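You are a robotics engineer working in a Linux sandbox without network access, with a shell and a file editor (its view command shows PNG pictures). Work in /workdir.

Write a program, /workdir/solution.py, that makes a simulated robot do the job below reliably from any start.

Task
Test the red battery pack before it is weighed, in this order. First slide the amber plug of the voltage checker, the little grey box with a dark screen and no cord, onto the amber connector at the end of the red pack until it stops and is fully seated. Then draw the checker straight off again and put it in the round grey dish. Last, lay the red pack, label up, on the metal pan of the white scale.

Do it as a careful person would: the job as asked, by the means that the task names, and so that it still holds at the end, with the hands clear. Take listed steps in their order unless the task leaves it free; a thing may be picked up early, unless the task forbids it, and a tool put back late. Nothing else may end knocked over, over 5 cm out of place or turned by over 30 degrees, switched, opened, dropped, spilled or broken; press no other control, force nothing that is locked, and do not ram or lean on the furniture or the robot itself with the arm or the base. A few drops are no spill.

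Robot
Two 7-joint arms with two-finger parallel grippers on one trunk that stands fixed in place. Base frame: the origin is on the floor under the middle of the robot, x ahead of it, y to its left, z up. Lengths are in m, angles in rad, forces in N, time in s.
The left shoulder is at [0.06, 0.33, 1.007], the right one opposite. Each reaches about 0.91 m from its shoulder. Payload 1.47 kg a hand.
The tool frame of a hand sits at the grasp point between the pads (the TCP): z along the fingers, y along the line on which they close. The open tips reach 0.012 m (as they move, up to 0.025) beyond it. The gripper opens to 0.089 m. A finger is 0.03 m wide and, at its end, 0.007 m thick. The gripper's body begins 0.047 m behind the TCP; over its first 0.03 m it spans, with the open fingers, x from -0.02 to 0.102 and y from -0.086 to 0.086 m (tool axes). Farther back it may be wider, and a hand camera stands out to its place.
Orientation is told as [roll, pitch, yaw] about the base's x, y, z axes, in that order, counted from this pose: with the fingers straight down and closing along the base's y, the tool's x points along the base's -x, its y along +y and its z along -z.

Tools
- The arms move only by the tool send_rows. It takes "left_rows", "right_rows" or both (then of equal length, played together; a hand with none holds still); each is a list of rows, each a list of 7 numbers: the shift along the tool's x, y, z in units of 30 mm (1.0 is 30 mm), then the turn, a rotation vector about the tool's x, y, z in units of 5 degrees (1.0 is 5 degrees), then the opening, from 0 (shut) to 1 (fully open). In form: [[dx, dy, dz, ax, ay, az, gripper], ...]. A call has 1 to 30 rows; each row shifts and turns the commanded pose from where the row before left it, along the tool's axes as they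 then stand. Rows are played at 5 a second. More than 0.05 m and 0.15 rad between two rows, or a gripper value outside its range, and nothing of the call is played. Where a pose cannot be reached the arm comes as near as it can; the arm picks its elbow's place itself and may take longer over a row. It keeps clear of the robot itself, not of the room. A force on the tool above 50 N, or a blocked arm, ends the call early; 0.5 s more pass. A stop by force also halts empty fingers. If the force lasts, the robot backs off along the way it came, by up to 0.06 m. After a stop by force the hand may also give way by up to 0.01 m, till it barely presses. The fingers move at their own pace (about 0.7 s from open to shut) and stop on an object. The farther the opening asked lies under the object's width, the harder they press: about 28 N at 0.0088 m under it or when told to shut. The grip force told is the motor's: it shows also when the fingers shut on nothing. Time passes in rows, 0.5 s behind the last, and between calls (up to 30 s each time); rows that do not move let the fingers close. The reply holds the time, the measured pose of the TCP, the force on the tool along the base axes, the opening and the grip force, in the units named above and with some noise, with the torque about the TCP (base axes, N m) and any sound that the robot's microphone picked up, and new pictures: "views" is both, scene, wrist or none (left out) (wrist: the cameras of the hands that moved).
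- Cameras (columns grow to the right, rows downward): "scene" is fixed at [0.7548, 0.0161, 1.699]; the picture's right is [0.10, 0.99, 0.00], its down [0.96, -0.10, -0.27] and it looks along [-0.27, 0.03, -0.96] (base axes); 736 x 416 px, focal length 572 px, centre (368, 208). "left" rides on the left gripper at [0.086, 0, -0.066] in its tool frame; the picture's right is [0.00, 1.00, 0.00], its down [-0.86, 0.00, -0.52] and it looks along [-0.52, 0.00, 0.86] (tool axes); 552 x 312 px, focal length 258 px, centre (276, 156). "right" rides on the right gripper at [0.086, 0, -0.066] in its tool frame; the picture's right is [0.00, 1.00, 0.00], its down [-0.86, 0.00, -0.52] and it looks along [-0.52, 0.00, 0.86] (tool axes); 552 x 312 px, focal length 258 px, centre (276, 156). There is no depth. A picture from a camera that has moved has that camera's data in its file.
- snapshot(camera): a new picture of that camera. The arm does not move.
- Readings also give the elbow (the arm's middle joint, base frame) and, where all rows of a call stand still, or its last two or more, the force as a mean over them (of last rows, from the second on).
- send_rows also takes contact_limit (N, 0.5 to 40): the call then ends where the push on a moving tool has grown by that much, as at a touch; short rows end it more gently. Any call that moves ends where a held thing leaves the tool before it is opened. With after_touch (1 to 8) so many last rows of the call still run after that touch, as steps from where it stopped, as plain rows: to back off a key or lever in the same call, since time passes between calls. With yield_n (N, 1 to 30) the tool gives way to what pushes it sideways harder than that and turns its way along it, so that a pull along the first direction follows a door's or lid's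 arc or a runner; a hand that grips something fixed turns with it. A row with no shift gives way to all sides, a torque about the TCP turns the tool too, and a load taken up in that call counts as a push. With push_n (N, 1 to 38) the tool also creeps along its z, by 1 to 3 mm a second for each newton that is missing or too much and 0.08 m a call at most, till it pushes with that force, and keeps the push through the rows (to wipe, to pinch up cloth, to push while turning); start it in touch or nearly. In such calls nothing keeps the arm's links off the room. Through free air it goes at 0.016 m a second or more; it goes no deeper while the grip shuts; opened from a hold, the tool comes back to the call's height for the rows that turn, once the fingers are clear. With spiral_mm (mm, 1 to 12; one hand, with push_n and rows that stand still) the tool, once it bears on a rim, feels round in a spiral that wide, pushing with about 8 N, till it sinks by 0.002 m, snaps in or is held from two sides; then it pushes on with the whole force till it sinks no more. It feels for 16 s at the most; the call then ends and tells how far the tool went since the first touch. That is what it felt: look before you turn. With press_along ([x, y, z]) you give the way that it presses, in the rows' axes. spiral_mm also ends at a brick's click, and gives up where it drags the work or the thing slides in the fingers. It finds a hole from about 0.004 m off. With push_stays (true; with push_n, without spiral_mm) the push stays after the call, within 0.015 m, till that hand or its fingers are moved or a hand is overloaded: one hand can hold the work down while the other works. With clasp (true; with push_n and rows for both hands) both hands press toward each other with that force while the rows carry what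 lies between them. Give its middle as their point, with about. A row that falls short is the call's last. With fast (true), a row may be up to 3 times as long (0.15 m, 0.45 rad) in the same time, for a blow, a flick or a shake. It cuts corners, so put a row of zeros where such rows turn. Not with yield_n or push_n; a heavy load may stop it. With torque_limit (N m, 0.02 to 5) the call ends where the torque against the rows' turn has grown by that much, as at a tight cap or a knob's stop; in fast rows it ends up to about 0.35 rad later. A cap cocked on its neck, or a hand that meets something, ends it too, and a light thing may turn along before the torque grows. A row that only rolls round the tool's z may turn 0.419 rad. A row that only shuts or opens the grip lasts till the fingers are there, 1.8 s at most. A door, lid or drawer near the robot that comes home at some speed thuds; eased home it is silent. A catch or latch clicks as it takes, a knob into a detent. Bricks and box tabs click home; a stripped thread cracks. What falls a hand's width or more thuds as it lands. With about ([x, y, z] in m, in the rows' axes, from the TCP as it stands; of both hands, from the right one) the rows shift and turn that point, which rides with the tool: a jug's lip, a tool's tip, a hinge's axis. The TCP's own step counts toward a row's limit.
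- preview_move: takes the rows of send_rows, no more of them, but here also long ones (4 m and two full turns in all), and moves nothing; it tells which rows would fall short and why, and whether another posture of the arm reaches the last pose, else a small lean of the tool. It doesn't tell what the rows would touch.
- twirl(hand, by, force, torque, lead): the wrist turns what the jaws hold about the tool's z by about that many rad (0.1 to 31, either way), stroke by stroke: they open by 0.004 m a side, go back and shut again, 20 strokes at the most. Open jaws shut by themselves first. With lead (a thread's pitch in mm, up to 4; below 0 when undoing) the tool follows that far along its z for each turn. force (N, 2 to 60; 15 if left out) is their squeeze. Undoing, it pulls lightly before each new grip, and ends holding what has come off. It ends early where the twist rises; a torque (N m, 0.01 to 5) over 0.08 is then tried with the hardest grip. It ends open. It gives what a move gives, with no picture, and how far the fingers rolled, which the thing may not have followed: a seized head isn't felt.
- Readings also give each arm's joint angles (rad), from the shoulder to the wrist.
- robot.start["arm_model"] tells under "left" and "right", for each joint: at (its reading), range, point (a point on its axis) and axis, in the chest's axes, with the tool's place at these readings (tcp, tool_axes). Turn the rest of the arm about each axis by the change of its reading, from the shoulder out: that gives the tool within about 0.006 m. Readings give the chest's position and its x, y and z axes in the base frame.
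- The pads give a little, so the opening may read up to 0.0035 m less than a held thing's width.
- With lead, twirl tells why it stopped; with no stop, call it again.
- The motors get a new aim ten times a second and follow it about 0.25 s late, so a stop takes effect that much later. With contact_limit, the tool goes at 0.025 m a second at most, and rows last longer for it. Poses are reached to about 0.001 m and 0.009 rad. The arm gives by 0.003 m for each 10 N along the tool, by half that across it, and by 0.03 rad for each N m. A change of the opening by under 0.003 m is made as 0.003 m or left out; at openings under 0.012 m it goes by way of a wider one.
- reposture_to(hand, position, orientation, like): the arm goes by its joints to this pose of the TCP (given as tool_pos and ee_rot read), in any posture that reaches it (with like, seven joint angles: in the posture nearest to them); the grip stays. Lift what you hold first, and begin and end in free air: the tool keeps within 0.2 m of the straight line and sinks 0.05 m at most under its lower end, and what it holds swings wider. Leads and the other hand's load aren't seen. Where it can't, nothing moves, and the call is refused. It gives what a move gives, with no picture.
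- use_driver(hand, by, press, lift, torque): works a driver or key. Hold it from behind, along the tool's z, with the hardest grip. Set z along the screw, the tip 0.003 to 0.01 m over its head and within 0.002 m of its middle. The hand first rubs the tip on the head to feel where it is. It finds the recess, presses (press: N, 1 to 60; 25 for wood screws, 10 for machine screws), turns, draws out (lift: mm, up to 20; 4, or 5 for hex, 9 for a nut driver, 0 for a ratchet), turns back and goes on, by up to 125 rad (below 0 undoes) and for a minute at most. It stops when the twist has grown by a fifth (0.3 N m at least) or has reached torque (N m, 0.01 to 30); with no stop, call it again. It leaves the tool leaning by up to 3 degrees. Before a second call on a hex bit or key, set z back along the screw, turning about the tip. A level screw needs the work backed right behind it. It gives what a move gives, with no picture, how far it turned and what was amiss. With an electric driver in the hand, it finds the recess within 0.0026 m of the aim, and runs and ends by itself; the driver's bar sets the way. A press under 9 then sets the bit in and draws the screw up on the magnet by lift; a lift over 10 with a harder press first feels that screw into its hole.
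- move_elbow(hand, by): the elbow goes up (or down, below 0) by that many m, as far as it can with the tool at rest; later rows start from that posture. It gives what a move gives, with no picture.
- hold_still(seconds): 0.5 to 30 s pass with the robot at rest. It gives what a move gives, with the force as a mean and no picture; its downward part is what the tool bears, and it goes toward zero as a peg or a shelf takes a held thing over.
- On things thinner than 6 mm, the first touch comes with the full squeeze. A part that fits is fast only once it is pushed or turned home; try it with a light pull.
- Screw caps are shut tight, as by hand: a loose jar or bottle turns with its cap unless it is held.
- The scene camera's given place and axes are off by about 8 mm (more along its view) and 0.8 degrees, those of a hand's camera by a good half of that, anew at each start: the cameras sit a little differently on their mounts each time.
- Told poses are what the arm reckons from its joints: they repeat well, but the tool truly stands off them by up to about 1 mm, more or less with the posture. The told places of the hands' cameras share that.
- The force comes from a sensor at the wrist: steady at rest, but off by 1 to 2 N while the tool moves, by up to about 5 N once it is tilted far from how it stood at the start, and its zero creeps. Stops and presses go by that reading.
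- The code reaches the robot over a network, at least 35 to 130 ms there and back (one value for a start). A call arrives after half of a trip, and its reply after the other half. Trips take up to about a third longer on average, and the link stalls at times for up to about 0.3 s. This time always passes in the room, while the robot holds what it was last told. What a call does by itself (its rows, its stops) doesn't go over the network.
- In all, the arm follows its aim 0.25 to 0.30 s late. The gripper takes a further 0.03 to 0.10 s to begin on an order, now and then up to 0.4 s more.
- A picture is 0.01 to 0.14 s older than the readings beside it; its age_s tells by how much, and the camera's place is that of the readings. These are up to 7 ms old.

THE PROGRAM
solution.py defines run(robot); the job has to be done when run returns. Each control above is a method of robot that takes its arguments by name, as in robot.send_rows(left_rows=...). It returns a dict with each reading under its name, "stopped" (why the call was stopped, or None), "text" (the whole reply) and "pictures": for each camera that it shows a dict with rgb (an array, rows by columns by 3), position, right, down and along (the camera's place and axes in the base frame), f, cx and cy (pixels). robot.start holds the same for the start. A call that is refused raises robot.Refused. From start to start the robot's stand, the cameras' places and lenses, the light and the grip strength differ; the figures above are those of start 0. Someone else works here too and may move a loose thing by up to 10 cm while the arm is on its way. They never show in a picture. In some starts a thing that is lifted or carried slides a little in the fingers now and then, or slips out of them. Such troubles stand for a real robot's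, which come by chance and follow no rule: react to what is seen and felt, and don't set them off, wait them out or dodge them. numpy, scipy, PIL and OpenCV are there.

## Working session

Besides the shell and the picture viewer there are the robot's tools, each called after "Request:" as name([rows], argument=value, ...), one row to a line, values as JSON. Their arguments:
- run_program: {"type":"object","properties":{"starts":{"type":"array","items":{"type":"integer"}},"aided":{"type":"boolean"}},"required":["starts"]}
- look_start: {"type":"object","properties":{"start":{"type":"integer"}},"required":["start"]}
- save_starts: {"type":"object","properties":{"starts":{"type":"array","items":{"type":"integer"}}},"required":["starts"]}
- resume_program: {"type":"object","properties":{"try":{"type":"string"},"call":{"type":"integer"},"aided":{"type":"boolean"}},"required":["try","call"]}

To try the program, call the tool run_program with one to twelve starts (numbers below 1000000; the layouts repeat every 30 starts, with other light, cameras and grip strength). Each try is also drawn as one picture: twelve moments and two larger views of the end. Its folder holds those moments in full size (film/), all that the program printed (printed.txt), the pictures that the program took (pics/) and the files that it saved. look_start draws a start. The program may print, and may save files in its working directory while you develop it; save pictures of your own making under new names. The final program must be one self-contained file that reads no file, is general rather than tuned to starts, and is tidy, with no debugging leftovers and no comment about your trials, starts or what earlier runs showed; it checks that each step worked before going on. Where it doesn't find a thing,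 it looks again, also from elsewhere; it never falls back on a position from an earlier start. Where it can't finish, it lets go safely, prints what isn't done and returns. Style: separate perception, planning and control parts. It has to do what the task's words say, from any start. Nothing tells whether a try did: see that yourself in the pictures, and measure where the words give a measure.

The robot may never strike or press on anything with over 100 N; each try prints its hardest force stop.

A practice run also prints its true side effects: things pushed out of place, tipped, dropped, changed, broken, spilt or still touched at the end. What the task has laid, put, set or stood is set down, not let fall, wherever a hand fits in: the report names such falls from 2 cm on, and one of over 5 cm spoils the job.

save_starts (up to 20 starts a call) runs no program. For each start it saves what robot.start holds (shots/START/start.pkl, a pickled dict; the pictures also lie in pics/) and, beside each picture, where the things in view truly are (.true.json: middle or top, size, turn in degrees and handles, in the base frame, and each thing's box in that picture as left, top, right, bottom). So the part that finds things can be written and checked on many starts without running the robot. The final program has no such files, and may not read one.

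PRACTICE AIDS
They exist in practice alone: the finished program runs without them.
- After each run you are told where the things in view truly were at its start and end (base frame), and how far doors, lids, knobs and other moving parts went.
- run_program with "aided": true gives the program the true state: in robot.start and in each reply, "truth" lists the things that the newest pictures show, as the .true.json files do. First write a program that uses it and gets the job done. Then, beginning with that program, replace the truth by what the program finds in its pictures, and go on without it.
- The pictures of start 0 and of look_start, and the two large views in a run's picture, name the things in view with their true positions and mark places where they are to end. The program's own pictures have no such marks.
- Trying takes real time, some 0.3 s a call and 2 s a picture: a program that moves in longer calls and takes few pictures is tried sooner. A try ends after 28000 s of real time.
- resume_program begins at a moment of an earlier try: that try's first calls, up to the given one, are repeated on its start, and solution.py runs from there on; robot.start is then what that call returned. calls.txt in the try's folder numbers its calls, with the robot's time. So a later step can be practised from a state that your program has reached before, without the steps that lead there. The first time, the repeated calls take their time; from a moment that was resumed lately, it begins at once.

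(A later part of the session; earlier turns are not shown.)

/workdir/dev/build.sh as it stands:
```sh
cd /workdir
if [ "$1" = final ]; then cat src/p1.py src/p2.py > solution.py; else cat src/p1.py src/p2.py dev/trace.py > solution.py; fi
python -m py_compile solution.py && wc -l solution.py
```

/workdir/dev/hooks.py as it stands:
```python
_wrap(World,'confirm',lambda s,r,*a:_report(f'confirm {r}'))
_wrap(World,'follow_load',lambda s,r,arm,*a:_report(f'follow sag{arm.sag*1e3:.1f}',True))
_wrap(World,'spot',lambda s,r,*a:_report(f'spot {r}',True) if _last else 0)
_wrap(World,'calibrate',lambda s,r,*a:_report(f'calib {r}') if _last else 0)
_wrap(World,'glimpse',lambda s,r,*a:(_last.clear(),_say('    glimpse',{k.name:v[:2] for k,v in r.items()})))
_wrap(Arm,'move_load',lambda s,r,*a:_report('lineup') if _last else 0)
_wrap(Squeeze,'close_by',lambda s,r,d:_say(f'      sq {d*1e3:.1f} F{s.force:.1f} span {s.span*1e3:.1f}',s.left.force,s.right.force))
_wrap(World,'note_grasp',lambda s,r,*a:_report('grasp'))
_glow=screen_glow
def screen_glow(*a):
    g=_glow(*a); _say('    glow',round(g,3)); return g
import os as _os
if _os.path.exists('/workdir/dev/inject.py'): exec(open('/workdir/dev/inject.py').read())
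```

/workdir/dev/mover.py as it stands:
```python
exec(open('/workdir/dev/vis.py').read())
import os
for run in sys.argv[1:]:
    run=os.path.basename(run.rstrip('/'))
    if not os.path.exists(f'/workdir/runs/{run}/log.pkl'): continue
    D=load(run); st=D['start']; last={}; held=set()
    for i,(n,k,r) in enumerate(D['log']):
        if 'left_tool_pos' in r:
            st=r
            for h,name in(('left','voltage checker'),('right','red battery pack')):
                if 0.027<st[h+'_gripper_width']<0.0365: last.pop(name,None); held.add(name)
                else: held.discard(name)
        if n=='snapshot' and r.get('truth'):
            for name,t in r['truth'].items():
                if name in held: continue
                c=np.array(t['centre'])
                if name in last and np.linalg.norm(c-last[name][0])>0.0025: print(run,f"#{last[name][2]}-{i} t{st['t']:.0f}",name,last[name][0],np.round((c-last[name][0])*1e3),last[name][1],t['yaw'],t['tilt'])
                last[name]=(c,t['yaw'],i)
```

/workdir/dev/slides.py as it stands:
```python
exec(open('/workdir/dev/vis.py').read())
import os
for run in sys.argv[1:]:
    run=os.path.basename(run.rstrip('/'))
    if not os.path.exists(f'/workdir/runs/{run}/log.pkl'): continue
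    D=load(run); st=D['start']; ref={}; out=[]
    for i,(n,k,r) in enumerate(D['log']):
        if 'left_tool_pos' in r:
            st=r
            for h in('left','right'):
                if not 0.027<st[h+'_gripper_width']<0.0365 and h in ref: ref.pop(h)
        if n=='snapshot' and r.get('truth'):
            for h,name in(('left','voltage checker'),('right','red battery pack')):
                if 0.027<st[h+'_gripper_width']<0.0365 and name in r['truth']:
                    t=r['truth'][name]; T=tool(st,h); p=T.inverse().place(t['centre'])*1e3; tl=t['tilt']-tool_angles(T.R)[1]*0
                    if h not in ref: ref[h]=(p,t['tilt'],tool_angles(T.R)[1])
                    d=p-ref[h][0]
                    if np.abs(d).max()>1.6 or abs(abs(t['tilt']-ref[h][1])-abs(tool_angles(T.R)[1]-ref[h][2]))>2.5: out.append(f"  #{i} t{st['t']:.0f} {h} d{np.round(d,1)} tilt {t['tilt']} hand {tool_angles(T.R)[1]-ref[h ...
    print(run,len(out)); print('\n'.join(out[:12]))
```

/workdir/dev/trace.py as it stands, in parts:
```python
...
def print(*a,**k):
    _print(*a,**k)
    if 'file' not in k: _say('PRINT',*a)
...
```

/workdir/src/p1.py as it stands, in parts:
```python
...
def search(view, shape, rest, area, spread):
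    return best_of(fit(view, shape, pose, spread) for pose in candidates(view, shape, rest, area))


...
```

Request:
run_program(starts=[0,4,6,7,9,10,11,27], aided=true)

```text
start 0: the program ran to its end; ended at 175 s after 149 calls; force stops 0; side effects: none; picture: runs/014_start0/film.png
truly, at the start (base frame, m): red battery pack middle [0.711, 0.0, 0.76], turned -90.0 degrees; voltage checker middle [0.621, 0.17, 0.756], turned -90.0 degrees; grey parts dish middle [0.59, 0.27, 0.76], turned -90.0 degrees; scale pan top [0.664, -0.21, 0.78], turned -90.0 degrees; scale power button middle [0.572, -0.165, 0.772], slid to -0.0 (shut 0.0, open 0.002); tare button middle [0.572, -0.255, 0.772], slid to -0.0 (shut 0.0, open 0.002); bench scale middle [0.64, -0.21, 0.761], turned -90.0 degrees; scale pan middle [0.664, -0.21, 0.778], slid to 0.0001 (shut -0.001, open 0.004)
truly, at the end (base frame, m): red battery pack middle [0.665, -0.21, 0.791], turned -180.0 degrees; voltage checker middle [0.59, 0.27, 0.758], turned 180.0 degrees; grey parts dish middle [0.59, 0.27, 0.76], turned -90.0 degrees; scale pan top [0.664, -0.21, 0.78], turned -90.0 degrees; tare button middle [0.572, -0.255, 0.772], slid to -0.0 (shut 0.0, open 0.002); scale power button middle [0.572, -0.165, 0.772], slid to -0.0 (shut 0.0, open 0.002); bench scale middle [0.64, -0.21, 0.761], turned -90.0 degrees; scale pan middle [0.664, -0.21, 0.778], slid to 0.0003 (shut -0.001, open 0.004)
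truly, parts that move: scale power button slides from 0 (shut) to 2 (open) mm: -0 at the start, -0 to -0 on the way, -0 at the end; tare button slides from 0 (shut) to 2 (open) mm: -0 at the start, -0 to -0 on the way, -0 at the end; scale pan slides from -1 (shut) to 4 (open) mm: 0.1 at the start, 0.1 to 0.4 on the way, 0.3 at the end; pliers handle turns from 0 (shut) to 35 (open) degrees: -0 at the start, -0 to -0 on the way, -0 at the end
Done: the pack is tested and on the pan, and the checker is in the dish.

start 4: the program ran to its end; ended at 244 s after 199 calls; force stops 0; side effects: none; picture: runs/014_start4/film.png
truly, at the start (base frame, m): red battery pack middle [0.711, -0.1, 0.76], turned -90.0 degrees; voltage checker middle [0.621, 0.07, 0.756], turned -90.0 degrees; grey parts dish middle [0.59, 0.17, 0.76], turned -90.0 degrees; scale pan top [0.664, -0.31, 0.78], turned -90.0 degrees; scale power button middle [0.572, -0.265, 0.772], slid to -0.0 (shut 0.0, open 0.002); tare button middle [0.572, -0.355, 0.772], slid to -0.0 (shut 0.0, open 0.002); bench scale middle [0.64, -0.31, 0.761], turned -90.0 degrees; scale pan middle [0.664, -0.31, 0.778], slid to 0.0001 (shut -0.001, open 0.004)
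truly, at the end (base frame, m): red battery pack middle [0.663, -0.313, 0.791], turned -179.0 degrees; voltage checker middle [0.591, 0.169, 0.758], turned -179.0 degrees; grey parts dish middle [0.59, 0.17, 0.76], turned -90.0 degrees; scale pan top [0.664, -0.31, 0.78], turned -90.0 degrees; tare button middle [0.572, -0.355, 0.772], slid to -0.0 (shut 0.0, open 0.002); scale power button middle [0.572, -0.265, 0.772], slid to -0.0 (shut 0.0, open 0.002); bench scale middle [0.64, -0.31, 0.761], turned -90.0 degrees; scale pan middle [0.664, -0.31, 0.778], slid to 0.0003 (shut -0.001, open 0.004)
truly, parts that move: scale power button slides from 0 (shut) to 2 (open) mm: -0 at the start, -0 to -0 on the way, -0 at the end; tare button slides from 0 (shut) to 2 (open) mm: -0 at the start, -0 to -0 on the way, -0 at the end; scale pan slides from -1 (shut) to 4 (open) mm: 0.1 at the start, 0.1 to 0.4 on the way, 0.3 at the end; motor bell turns from 0 (shut) to 360 (open) degrees: 0 at the start, 0 to 0 on the way, 0 at the end; pliers handle turns from 0 (shut) to 35 (open) degrees: -0 at the start, -0 to -0 on the way, -0 at the end
Setback: the checker does not lie where it was put
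Done: the pack is tested and on the pan, and the checker is in the dish.

start 6: the program ran to its end; ended at 166 s after 152 calls; force stops 0; side effects: none; picture: runs/014_start6/film.png
truly, at the start (base frame, m): red battery pack middle [0.711, 0.0, 0.76], turned -90.0 degrees; voltage checker middle [0.621, 0.17, 0.756], turned -90.0 degrees; grey parts dish middle [0.59, 0.27, 0.76], turned -90.0 degrees; scale pan top [0.664, -0.21, 0.78], turned -90.0 degrees; scale power button middle [0.572, -0.165, 0.772], slid to -0.0 (shut 0.0, open 0.002); tare button middle [0.572, -0.255, 0.772], slid to -0.0 (shut 0.0, open 0.002); bench scale middle [0.64, -0.21, 0.761], turned -90.0 degrees; scale pan middle [0.664, -0.21, 0.778], slid to 0.0001 (shut -0.001, open 0.004)
truly, at the end (base frame, m): red battery pack middle [0.664, -0.212, 0.791], turned -180.0 degrees; voltage checker middle [0.59, 0.266, 0.758], turned -180.0 degrees; grey parts dish middle [0.59, 0.27, 0.76], turned -90.0 degrees; scale pan top [0.664, -0.21, 0.78], turned -90.0 degrees; tare button middle [0.572, -0.255, 0.772], slid to -0.0 (shut 0.0, open 0.002); scale power button middle [0.572, -0.165, 0.772], slid to -0.0 (shut 0.0, open 0.002); bench scale middle [0.64, -0.21, 0.761], turned -90.0 degrees; scale pan middle [0.664, -0.21, 0.778], slid to 0.0003 (shut -0.001, open 0.004)
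truly, parts that move: scale power button slides from 0 (shut) to 2 (open) mm: -0 at the start, -0 to -0 on the way, -0 at the end; tare button slides from 0 (shut) to 2 (open) mm: -0 at the start, -0 to -0 on the way, -0 at the end; scale pan slides from -1 (shut) to 4 (open) mm: 0.1 at the start, 0.1 to 0.3 on the way, 0.3 at the end; motor bell turns from 0 (shut) to 360 (open) degrees: 0 at the start, 0 to 0 on the way, 0 at the end; motor bell turns from 0 (shut) to 360 (open) degrees: 0 at the start, 0 to 0 on the way, 0 at the end; motor bell turns from 0 (shut) to 360 (open) degrees: 0 at the start, 0 to 0 on the way, 0 at the end; pliers handle turns from 0 (shut) to 35 (open) degrees: -0 at the start, -0 to -0 on the way, -0 at the end
Done: the pack is tested and on the pan, and the checker is in the dish.

start 7: the program ran to its end; ended at 176 s after 145 calls; force stops 0; side effects: none; picture: runs/014_start7/film.png
truly, at the start (base frame, m): red battery pack middle [0.711, -0.1, 0.76], turned -90.0 degrees; voltage checker middle [0.621, 0.07, 0.756], turned -90.0 degrees; grey parts dish middle [0.59, 0.17, 0.76], turned -90.0 degrees; scale pan top [0.664, -0.31, 0.78], turned -90.0 degrees; scale power button middle [0.572, -0.265, 0.772], slid to -0.0 (shut 0.0, open 0.002); tare button middle [0.572, -0.355, 0.772], slid to -0.0 (shut 0.0, open 0.002); bench scale middle [0.64, -0.31, 0.761], turned -90.0 degrees; scale pan middle [0.664, -0.31, 0.778], slid to 0.0001 (shut -0.001, open 0.004)
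truly, at the end (base frame, m): red battery pack middle [0.664, -0.309, 0.791], turned -180.0 degrees; voltage checker middle [0.592, 0.168, 0.758], turned -180.0 degrees; grey parts dish middle [0.591, 0.17, 0.76], turned -90.0 degrees; scale pan top [0.664, -0.31, 0.78], turned -90.0 degrees; tare button middle [0.572, -0.355, 0.772], slid to -0.0 (shut 0.0, open 0.002); scale power button middle [0.572, -0.265, 0.772], slid to -0.0 (shut 0.0, open 0.002); bench scale middle [0.64, -0.31, 0.761], turned -90.0 degrees; scale pan middle [0.664, -0.31, 0.778], slid to 0.0003 (shut -0.001, open 0.004)
truly, parts that move: scale power button slides from 0 (shut) to 2 (open) mm: -0 at the start, -0 to -0 on the way, -0 at the end; tare button slides from 0 (shut) to 2 (open) mm: -0 at the start, -0 to -0 on the way, -0 at the end; scale pan slides from -1 (shut) to 4 (open) mm: 0.1 at the start, 0.1 to 0.4 on the way, 0.3 at the end; pliers handle turns from 0 (shut) to 35 (open) degrees: -0 at the start, -0 to -0 on the way, -0 at the end
Done: the pack is tested and on the pan, and the checker is in the dish.

start 9: the program ran to its end; ended at 169 s after 148 calls; force stops 0; side effects: none; picture: runs/014_start9/film.png
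truly, at the start (base frame, m): red battery pack middle [0.711, -0.1, 0.76], turned -90.0 degrees; voltage checker middle [0.621, 0.07, 0.756], turned -90.0 degrees; grey parts dish middle [0.59, 0.17, 0.76], turned -90.0 degrees; scale pan top [0.664, -0.31, 0.78], turned -90.0 degrees; scale power button middle [0.572, -0.265, 0.772], slid to -0.0 (shut 0.0, open 0.002); tare button middle [0.572, -0.355, 0.772], slid to -0.0 (shut 0.0, open 0.002); bench scale middle [0.64, -0.31, 0.761], turned -90.0 degrees; scale pan middle [0.664, -0.31, 0.778], slid to 0.0001 (shut -0.001, open 0.004)
truly, at the end (base frame, m): red battery pack middle [0.664, -0.312, 0.791], turned -180.0 degrees; voltage checker middle [0.591, 0.169, 0.758], turned -180.0 degrees; grey parts dish middle [0.591, 0.17, 0.76], turned -90.0 degrees; scale pan top [0.664, -0.31, 0.78], turned -90.0 degrees; tare button middle [0.572, -0.355, 0.772], slid to -0.0 (shut 0.0, open 0.002); scale power button middle [0.572, -0.265, 0.772], slid to -0.0 (shut 0.0, open 0.002); bench scale middle [0.64, -0.31, 0.761], turned -90.0 degrees; scale pan middle [0.664, -0.31, 0.778], slid to 0.0003 (shut -0.001, open 0.004)
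truly, parts that move: scale power button slides from 0 (shut) to 2 (open) mm: -0 at the start, -0 to -0 on the way, -0 at the end; tare button slides from 0 (shut) to 2 (open) mm: -0 at the start, -0 to -0 on the way, -0 at the end; scale pan slides from -1 (shut) to 4 (open) mm: 0.1 at the start, 0.1 to 0.4 on the way, 0.3 at the end; motor bell turns from 0 (shut) to 360 (open) degrees: 0 at the start, 0 to 0 on the way, 0 at the end; motor bell turns from 0 (shut) to 360 (open) degrees: 0 at the start, 0 to 0 on the way, 0 at the end; motor bell turns from 0 (shut) to 360 (open) degrees: 0 at the start, 0 to 0 on the way, 0 at the end; pliers handle turns from 0 (shut) to 35 (open) degrees: -0 at the start, -0 to -0 on the way, -0 at the end
Done: the pack is tested and on the pan, and the checker is in the dish.

start 10: the program ran to its end; ended at 172 s after 151 calls; force stops 0; side effects: none; picture: runs/014_start10/film.png
truly, at the start (base frame, m): red battery pack middle [0.711, -0.05, 0.76], turned -90.0 degrees; voltage checker middle [0.621, 0.12, 0.756], turned -90.0 degrees; grey parts dish middle [0.59, 0.22, 0.76], turned -90.0 degrees; scale pan top [0.664, -0.26, 0.78], turned -90.0 degrees; scale power button middle [0.572, -0.215, 0.772], slid to -0.0 (shut 0.0, open 0.002); tare button middle [0.572, -0.305, 0.772], slid to -0.0 (shut 0.0, open 0.002); bench scale middle [0.64, -0.26, 0.761], turned -90.0 degrees; scale pan middle [0.664, -0.26, 0.778], slid to 0.0001 (shut -0.001, open 0.004)
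truly, at the end (base frame, m): red battery pack middle [0.665, -0.261, 0.791], turned 180.0 degrees; voltage checker middle [0.59, 0.216, 0.758], turned 179.0 degrees; grey parts dish middle [0.59, 0.22, 0.76], turned -90.0 degrees; scale pan top [0.664, -0.26, 0.78], turned -90.0 degrees; tare button middle [0.572, -0.305, 0.772], slid to -0.0 (shut 0.0, open 0.002); scale power button middle [0.572, -0.215, 0.772], slid to -0.0 (shut 0.0, open 0.002); bench scale middle [0.64, -0.26, 0.761], turned -90.0 degrees; scale pan middle [0.664, -0.26, 0.778], slid to 0.0003 (shut -0.001, open 0.004); roll stick middle [0.645, 0.752, 0.816], turned to -0.0 degrees (shut -25.0, open 25.0)
truly, parts that move: scale power button slides from 0 (shut) to 2 (open) mm: -0 at the start, -0 to -0 on the way, -0 at the end; tare button slides from 0 (shut) to 2 (open) mm: -0 at the start, -0 to -0 on the way, -0 at the end; scale pan slides from -1 (shut) to 4 (open) mm: 0.1 at the start, 0.1 to 0.4 on the way, 0.3 at the end; roll stick turns from -25 (shut) to 25 (open) degrees: -0 at the start, -0 to -0 on the way, -0 at the end; motor bell turns from 0 (shut) to 360 (open) degrees: 0 at the start, 0 to 0 on the way, 0 at the end; motor bell turns from 0 (shut) to 360 (open) degrees: 0 at the start, 0 to 0 on the way, 0 at the end; motor bell turns from 0 (shut) to 360 (open) degrees: 0 at the start, 0 to 0 on the way, 0 at the end; pliers handle turns from 0 (shut) to 35 (open) degrees: -0 at the start, -0 to -0 on the way, -0 at the end
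Done: the pack is tested and on the pan, and the checker is in the dish.

start 11: the program ran to its end; ended at 170 s after 148 calls; force stops 0; side effects: none; picture: runs/014_start11/film.png
truly, at the start (base frame, m): red battery pack middle [0.711, -0.1, 0.76], turned -90.0 degrees; voltage checker middle [0.621, 0.07, 0.756], turned -90.0 degrees; grey parts dish middle [0.59, 0.17, 0.76], turned -90.0 degrees; scale pan top [0.664, -0.31, 0.78], turned -90.0 degrees; scale power button middle [0.572, -0.265, 0.772], slid to -0.0 (shut 0.0, open 0.002); tare button middle [0.572, -0.355, 0.772], slid to -0.0 (shut 0.0, open 0.002); bench scale middle [0.64, -0.31, 0.761], turned -90.0 degrees; scale pan middle [0.664, -0.31, 0.778], slid to 0.0001 (shut -0.001, open 0.004)
truly, at the end (base frame, m): red battery pack middle [0.664, -0.311, 0.791], turned 180.0 degrees; voltage checker middle [0.589, 0.169, 0.758], turned 180.0 degrees; grey parts dish middle [0.591, 0.17, 0.76], turned -90.0 degrees; scale pan top [0.664, -0.31, 0.78], turned -90.0 degrees; tare button middle [0.572, -0.355, 0.772], slid to -0.0 (shut 0.0, open 0.002); scale power button middle [0.572, -0.265, 0.772], slid to -0.0 (shut 0.0, open 0.002); bench scale middle [0.64, -0.31, 0.761], turned -90.0 degrees; scale pan middle [0.664, -0.31, 0.778], slid to 0.0003 (shut -0.001, open 0.004)
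truly, parts that move: scale power button slides from 0 (shut) to 2 (open) mm: -0 at the start, -0 to -0 on the way, -0 at the end; tare button slides from 0 (shut) to 2 (open) mm: -0 at the start, -0 to -0 on the way, -0 at the end; scale pan slides from -1 (shut) to 4 (open) mm: 0.1 at the start, 0.1 to 0.4 on the way, 0.3 at the end; pliers handle turns from 0 (shut) to 35 (open) degrees: -0 at the start, -0 to -0 on the way, -0 at the end
Done: the pack is tested and on the pan, and the checker is in the dish.

start 27: the program ran to its end; ended at 187 s after 161 calls; force stops 0; side effects: none; picture: runs/014_start27/film.png
truly, at the start (base frame, m): red battery pack middle [0.711, -0.05, 0.76], turned -90.0 degrees; voltage checker middle [0.621, 0.12, 0.756], turned -90.0 degrees; grey parts dish middle [0.59, 0.22, 0.76], turned -90.0 degrees; scale pan top [0.664, -0.26, 0.78], turned -90.0 degrees; scale power button middle [0.572, -0.215, 0.772], slid to -0.0 (shut 0.0, open 0.002); tare button middle [0.572, -0.305, 0.772], slid to -0.0 (shut 0.0, open 0.002); bench scale middle [0.64, -0.26, 0.761], turned -90.0 degrees; scale pan middle [0.664, -0.26, 0.778], slid to 0.0001 (shut -0.001, open 0.004)
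truly, at the end (base frame, m): red battery pack middle [0.662, -0.261, 0.791], turned 180.0 degrees; voltage checker middle [0.59, 0.219, 0.758], turned 179.0 degrees; grey parts dish middle [0.59, 0.22, 0.76], turned -90.0 degrees; scale pan top [0.664, -0.26, 0.78], turned -90.0 degrees; tare button middle [0.572, -0.305, 0.772], slid to -0.0 (shut 0.0, open 0.002); scale power button middle [0.572, -0.215, 0.772], slid to -0.0 (shut 0.0, open 0.002); bench scale middle [0.64, -0.26, 0.761], turned -90.0 degrees; scale pan middle [0.664, -0.26, 0.778], slid to 0.0003 (shut -0.001, open 0.004)
truly, parts that move: scale power button slides from 0 (shut) to 2 (open) mm: -0 at the start, -0 to -0 on the way, -0 at the end; tare button slides from 0 (shut) to 2 (open) mm: -0 at the start, -0 to -0 on the way, -0 at the end; scale pan slides from -1 (shut) to 4 (open) mm: 0.1 at the start, 0.1 to 0.5 on the way, 0.3 at the end; motor bell turns from 0 (shut) to 360 (open) degrees: 0 at the start, 0 to 0 on the way, 0 at the end; motor bell turns from 0 (shut) to 360 (open) degrees: 0 at the start, 0 to 0 on the way, 0 at the end; motor bell turns from 0 (shut) to 360 (open) degrees: 0 at the start, 0 to 0 on the way, 0 at the end; pliers handle turns from 0 (shut) to 35 (open) degrees: -0 at the start, -0 to -0 on the way, -0 at the end
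Done: the pack is tested and on the pan, and the checker is in the dish.
```

```bash
cd /workdir; python dev/mover.py runs/014*; python dev/slides.py runs/014* | grep -v '^$'; cat > dev/digest.py <<'EOF'
import sys,re,os
for run in sys.argv[1:]:
    L=open(os.path.join(run,'trace.txt')).read().splitlines()
    sc={}
    for l in L:
        m=re.search(r'v\d+ (confirm True|calib True|grasp|follow|lineup)\S* ?\S* ?(red pack|checker|dish|scale|fingers) n\d+ s([\d.]+) sh([\d.]+)',l)
        if m: sc.setdefault(m[1][:4]+':'+m[2][:4],[]).append(float(m[3])*min(1,.5+float(m[4])))
    sq=[(float(m[1]),float(m[2]),i) for i,l in enumerate(L) if (m:=re.search(r'sq \S+ F(\S+) span (\S+)',l))]
    snap=[i for i,l in enumerate(L) if 'heard: snap' in l or "snap" in l and 'heard' in l]
    sags=sorted({m[1] for l in L if (m:=re.search(r'sag(\S+)',l))}-{'0.0'})
    at=[next((f for f,s,i in sq if i>k),None) for k in snap]
    print(os.path.basename(run.rstrip('/')),' '.join(f'{k}{min(v):.2f}' for k,v in sorted(sc.items())),'| snapF',at,'Fmax',max((f for f,_,_ in sq),default=0),'Fmin',min((f for f,_,_ in sq),default=0),'span',min((s for _,s,_ in sq),default=0),[l.split()[-1] for l in L if ' glow ' in l],'sags',sags,'false',sum('False' in l for l in L))
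EOF
python dev/digest.py runs/014*
```

```text
014_start10 #28-38 t54 red battery pack [ 0.711 -0.05   0.76 ] [-26.  78.   0.] -90.0 -97.0 90
014_start4 #60-62 t88 voltage checker [0.61  0.035 0.756] [ 51. -12.   0.] -180.0 -180.0 90
014_start6 #15-19 t28 voltage checker [0.621 0.17  0.756] [ 18. -50.   1.] -90.0 -91.0 90
014_start6 #19-22 t30 voltage checker [0.639 0.12  0.757] [ 11. -26.  -1.] -91.0 -94.0 90
014_start0 1
  #51 t70 right d[0.8 0.1 3.8] tilt 90 hand -0.1
014_start10 3
  #116 t131 left d[0.4 0.5 1.8] tilt 90 hand 0.1
  #118 t133 left d[1.  0.1 1.6] tilt 90 hand 0.1
  #119 t133 left d[1.  0.1 1.6] tilt 90 hand 0.1
014_start11 5
  #107 t124 left d[0.9 0.1 2.5] tilt 92 hand 0.0
  #108 t124 left d[0.9 0.1 2.5] tilt 92 hand 0.0
  #111 t128 left d[ 0.7 -0.6  2.6] tilt 92 hand 0.0
  #113 t130 left d[ 0.5 -0.2  2.5] tilt 92 hand 0.0
  #114 t130 left d[ 0.5 -0.2  2.5] tilt 92 hand 0.0
014_start27 5
  #112 t132 left d[ 0.8 -0.4  2.8] tilt 91 hand 0.0
  #115 t135 left d[0.2 0.  2.9] tilt 91 hand 0.1
  #116 t135 left d[0.2 0.  2.9] tilt 91 hand 0.1
  #118 t137 left d[ 0.9 -0.7  2.8] tilt 91 hand 0.1
  #119 t137 left d[ 0.9 -0.7  2.8] tilt 91 hand 0.1
014_start4 0
014_start6 0
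014_start7 0
014_start9 4
  #46 t63 right d[ 0.7  0.5 13.6] tilt 90 hand 0.1
  #49 t67 right d[ 1.4  0.7 13.1] tilt 90 hand -0.0
  #113 t128 left d[0.1 0.1 5. ] tilt 92 hand 0.2
  #114 t128 left d[0.1 0.1 5. ] tilt 92 hand 0.2
014_start0 cali:fing0.90 conf:chec0.66 conf:dish0.67 conf:red 0.70 conf:scal0.77 foll:chec0.58 foll:red 0.70 gras:chec0.68 gras:red 0.69 line:red 0.73 | snapF [16.2] Fmax 20.7 Fmin -9.2 span 85.4 ['0.245'] sags ['4.1'] false 0
014_start10 cali:fing0.89 conf:chec0.67 conf:dish0.60 conf:red 0.72 conf:scal0.78 foll:chec0.50 foll:red 0.72 gras:chec0.62 gras:red 0.69 line:red 0.74 | snapF [17.0] Fmax 21.7 Fmin -6.1 span 88.7 ['0.259'] sags ['1.5'] false 1
014_start11 cali:fing0.90 conf:chec0.73 conf:dish0.63 conf:red 0.76 conf:scal0.74 foll:chec0.76 foll:red 0.66 gras:chec0.81 gras:red 0.72 line:red 0.67 | snapF [17.3] Fmax 22.2 Fmin -9.1 span 85.9 ['0.211'] sags ['2.7'] false 0
014_start27 cali:fing0.85 conf:chec0.69 conf:dish0.62 conf:red 0.83 conf:scal0.81 foll:chec0.73 foll:red 0.72 gras:chec0.80 gras:red 0.71 line:red 0.74 | snapF [17.0] Fmax 22.1 Fmin -6.2 span 87.8 ['0.23'] sags ['2.4'] false 0
014_start4 cali:fing0.94 conf:chec0.71 conf:dish0.61 conf:red 0.73 conf:scal0.64 foll:chec0.55 foll:red 0.70 gras:chec0.73 gras:red 0.68 line:red 0.62 | snapF [17.8] Fmax 22.3 Fmin -8.8 span 84.2 ['0.233'] sags [] false 1
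014_start6 cali:fing0.91 conf:chec0.70 conf:dish0.61 conf:red 0.75 conf:scal0.81 foll:chec0.56 foll:red 0.72 gras:chec0.70 gras:red 0.71 line:red 0.60 | snapF [16.2] Fmax 21.2 Fmin -7.2 span 88.2 ['0.259'] sags [] false 2
014_start7 cali:fing0.90 conf:chec0.70 conf:dish0.60 conf:red 0.77 conf:scal0.79 foll:chec0.65 foll:red 0.70 gras:chec0.67 gras:red 0.69 line:red 0.72 | snapF [17.0] Fmax 21.3 Fmin -3.8 span 88.2 ['0.259'] sags [] false 0
014_start9 cali:fing0.94 conf:chec0.68 conf:dish0.56 conf:red 0.75 conf:scal0.84 foll:chec0.69 foll:red 0.75 gras:chec0.75 gras:red 0.72 line:red 0.66 | snapF [16.3] Fmax 21.9 Fmin -7.2 span 87.4 ['0.28'] sags ['13.3', '4.9'] false 0
```

View /workdir/runs/014_start27/film.png

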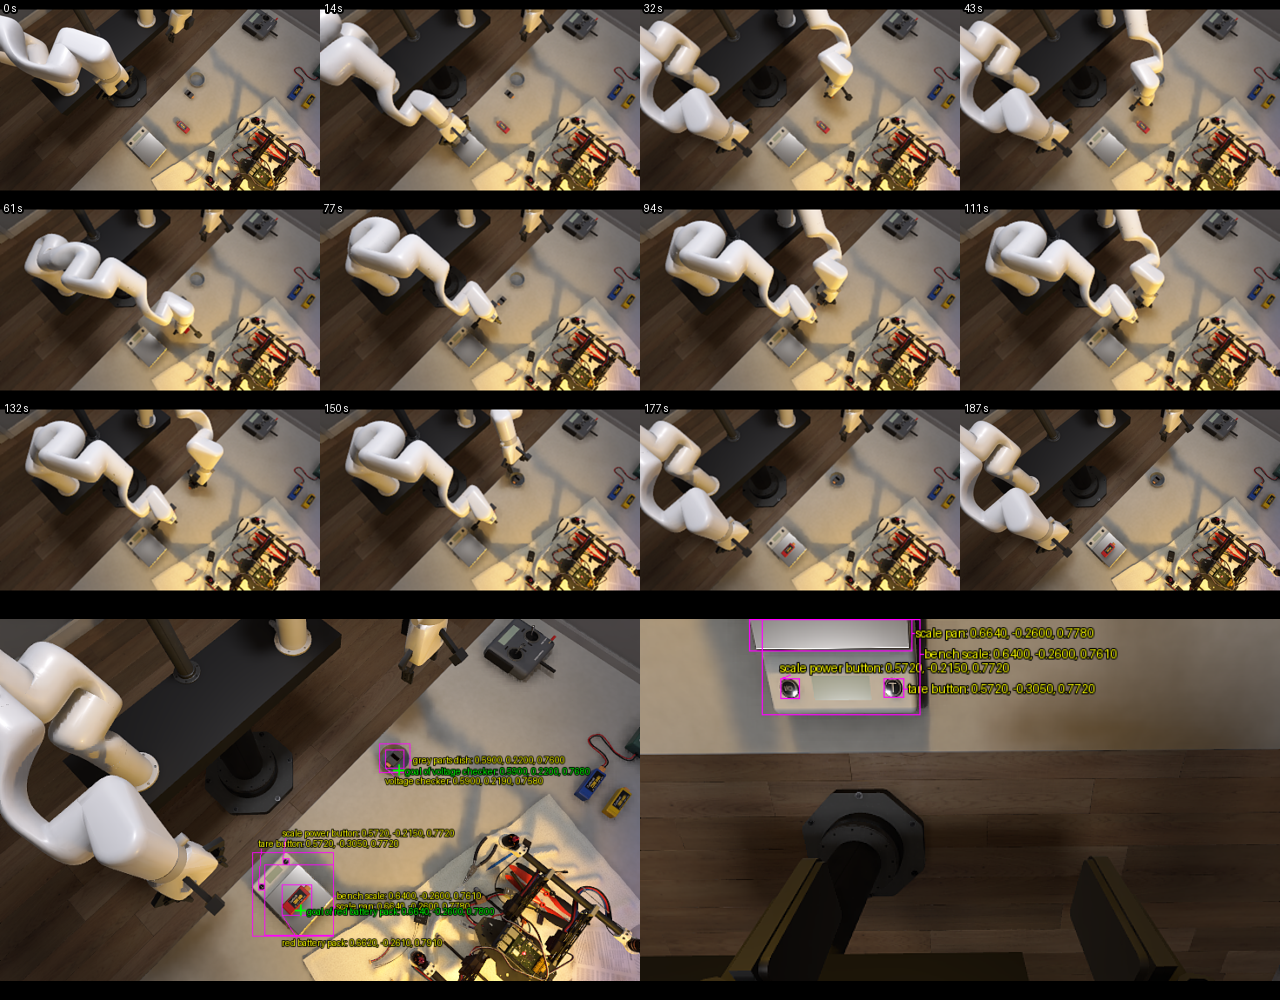

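```bash
cd /workdir; sh dev/build.sh final; cp solution.py src/final_v2.py
```

```text
1167 solution.py
```

Request:
run_program(starts=[101,102,103])

```text
start 101: the program ran to its end; ended at 257 s after 215 calls; force stops 0; side effects: none; picture: runs/015_start101/film.png
truly, at the start (base frame, m): red battery pack middle [0.711, -0.1, 0.76], turned -90.0 degrees; voltage checker middle [0.621, 0.07, 0.756], turned -90.0 degrees; grey parts dish middle [0.59, 0.17, 0.76], turned -90.0 degrees; scale pan top [0.664, -0.31, 0.78], turned -90.0 degrees; scale power button middle [0.572, -0.265, 0.772], slid to -0.0 (shut 0.0, open 0.002); tare button middle [0.572, -0.355, 0.772], slid to -0.0 (shut 0.0, open 0.002); bench scale middle [0.64, -0.31, 0.761], turned -90.0 degrees; scale pan middle [0.664, -0.31, 0.778], slid to 0.0001 (shut -0.001, open 0.004)
truly, at the end (base frame, m): red battery pack middle [0.664, -0.311, 0.791], turned 175.0 degrees; voltage checker middle [0.591, 0.169, 0.758], turned -180.0 degrees; grey parts dish middle [0.59, 0.17, 0.76], turned -90.0 degrees; scale pan top [0.664, -0.31, 0.78], turned -90.0 degrees; tare button middle [0.572, -0.355, 0.772], slid to -0.0 (shut 0.0, open 0.002); scale power button middle [0.572, -0.265, 0.772], slid to -0.0 (shut 0.0, open 0.002); bench scale middle [0.64, -0.31, 0.761], turned -90.0 degrees; scale pan middle [0.664, -0.31, 0.778], slid to 0.0003 (shut -0.001, open 0.004)
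truly, parts that move: scale power button slides from 0 (shut) to 2 (open) mm: -0 at the start, -0 to -0 on the way, -0 at the end; tare button slides from 0 (shut) to 2 (open) mm: -0 at the start, -0 to -0 on the way, -0 at the end; scale pan slides from -1 (shut) to 4 (open) mm: 0.1 at the start, 0.1 to 0.5 on the way, 0.3 at the end; motor bell turns from 0 (shut) to 360 (open) degrees: 0 at the start, 0 to 0 on the way, 0 at the end; motor bell turns from 0 (shut) to 360 (open) degrees: 0 at the start, 0 to 0 on the way, 0 at the end; motor bell turns from 0 (shut) to 360 (open) degrees: 0 at the start, 0 to 0 on the way, 0 at the end; pliers handle turns from 0 (shut) to 35 (open) degrees: -0 at the start, -0 to -0 on the way, -0 at the end
Setback: the red pack slipped out of the fingers
Setback: the red pack slipped out of the fingers
Done: the pack is tested and on the pan, and the checker is in the dish.

start 102: the program ran to its end; ended at 166 s after 151 calls; force stops 0; side effects: none; picture: runs/015_start102/film.png
truly, at the start (base frame, m): red battery pack middle [0.711, -0.05, 0.76], turned -90.0 degrees; voltage checker middle [0.621, 0.12, 0.756], turned -90.0 degrees; grey parts dish middle [0.59, 0.22, 0.76], turned -90.0 degrees; scale pan top [0.664, -0.26, 0.78], turned -90.0 degrees; scale power button middle [0.572, -0.215, 0.772], slid to -0.0 (shut 0.0, open 0.002); tare button middle [0.572, -0.305, 0.772], slid to -0.0 (shut 0.0, open 0.002); bench scale middle [0.64, -0.26, 0.761], turned -90.0 degrees; scale pan middle [0.664, -0.26, 0.778], slid to 0.0001 (shut -0.001, open 0.004)
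truly, at the end (base frame, m): red battery pack middle [0.666, -0.261, 0.791], turned 180.0 degrees; voltage checker middle [0.59, 0.219, 0.758], turned 180.0 degrees; grey parts dish middle [0.59, 0.22, 0.76], turned -90.0 degrees; scale pan top [0.664, -0.26, 0.78], turned -90.0 degrees; tare button middle [0.572, -0.305, 0.772], slid to -0.0 (shut 0.0, open 0.002); scale power button middle [0.572, -0.215, 0.772], slid to -0.0 (shut 0.0, open 0.002); bench scale middle [0.64, -0.26, 0.761], turned -90.0 degrees; scale pan middle [0.664, -0.26, 0.778], slid to 0.0003 (shut -0.001, open 0.004)
truly, parts that move: scale power button slides from 0 (shut) to 2 (open) mm: -0 at the start, -0 to -0 on the way, -0 at the end; tare button slides from 0 (shut) to 2 (open) mm: -0 at the start, -0 to -0 on the way, -0 at the end; scale pan slides from -1 (shut) to 4 (open) mm: 0.1 at the start, 0.1 to 0.3 on the way, 0.3 at the end; motor bell turns from 0 (shut) to 360 (open) degrees: 0 at the start, 0 to 0 on the way, 0 at the end; motor bell turns from 0 (shut) to 360 (open) degrees: 0 at the start, 0 to 0 on the way, 0 at the end; motor bell turns from 0 (shut) to 360 (open) degrees: 0 at the start, 0 to 0 on the way, 0 at the end; pliers handle turns from 0 (shut) to 35 (open) degrees: -0 at the start, -0 to -0 on the way, -0 at the end
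Done: the pack is tested and on the pan, and the checker is in the dish.

start 103: the program ran to its end; ended at 168 s after 145 calls; force stops 0; side effects: none; picture: runs/015_start103/film.png
truly, at the start (base frame, m): red battery pack middle [0.711, -0.1, 0.76], turned -90.0 degrees; voltage checker middle [0.621, 0.07, 0.756], turned -90.0 degrees; grey parts dish middle [0.59, 0.17, 0.76], turned -90.0 degrees; scale pan top [0.664, -0.31, 0.78], turned -90.0 degrees; scale power button middle [0.572, -0.265, 0.772], slid to -0.0 (shut 0.0, open 0.002); tare button middle [0.572, -0.355, 0.772], slid to -0.0 (shut 0.0, open 0.002); bench scale middle [0.64, -0.31, 0.761], turned -90.0 degrees; scale pan middle [0.664, -0.31, 0.778], slid to 0.0001 (shut -0.001, open 0.004)
truly, at the end (base frame, m): red battery pack middle [0.663, -0.311, 0.791], turned 179.0 degrees; voltage checker middle [0.589, 0.168, 0.758], turned 179.0 degrees; grey parts dish middle [0.591, 0.17, 0.76], turned -90.0 degrees; scale pan top [0.664, -0.31, 0.78], turned -90.0 degrees; tare button middle [0.572, -0.355, 0.772], slid to -0.0 (shut 0.0, open 0.002); scale power button middle [0.572, -0.265, 0.772], slid to -0.0 (shut 0.0, open 0.002); bench scale middle [0.64, -0.31, 0.761], turned -90.0 degrees; scale pan middle [0.664, -0.31, 0.778], slid to 0.0003 (shut -0.001, open 0.004)
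truly, parts that move: scale power button slides from 0 (shut) to 2 (open) mm: -0 at the start, -0 to -0 on the way, -0 at the end; tare button slides from 0 (shut) to 2 (open) mm: -0 at the start, -0 to -0 on the way, -0 at the end; scale pan slides from -1 (shut) to 4 (open) mm: 0.1 at the start, 0.1 to 0.4 on the way, 0.3 at the end; pliers handle turns from 0 (shut) to 35 (open) degrees: -0 at the start, -0 to -0 on the way, -0 at the end
Done: the pack is tested and on the pan, and the checker is in the dish.
```

```bash
cd /workdir; sh dev/build.sh
```

```text
1225 solution.py
```

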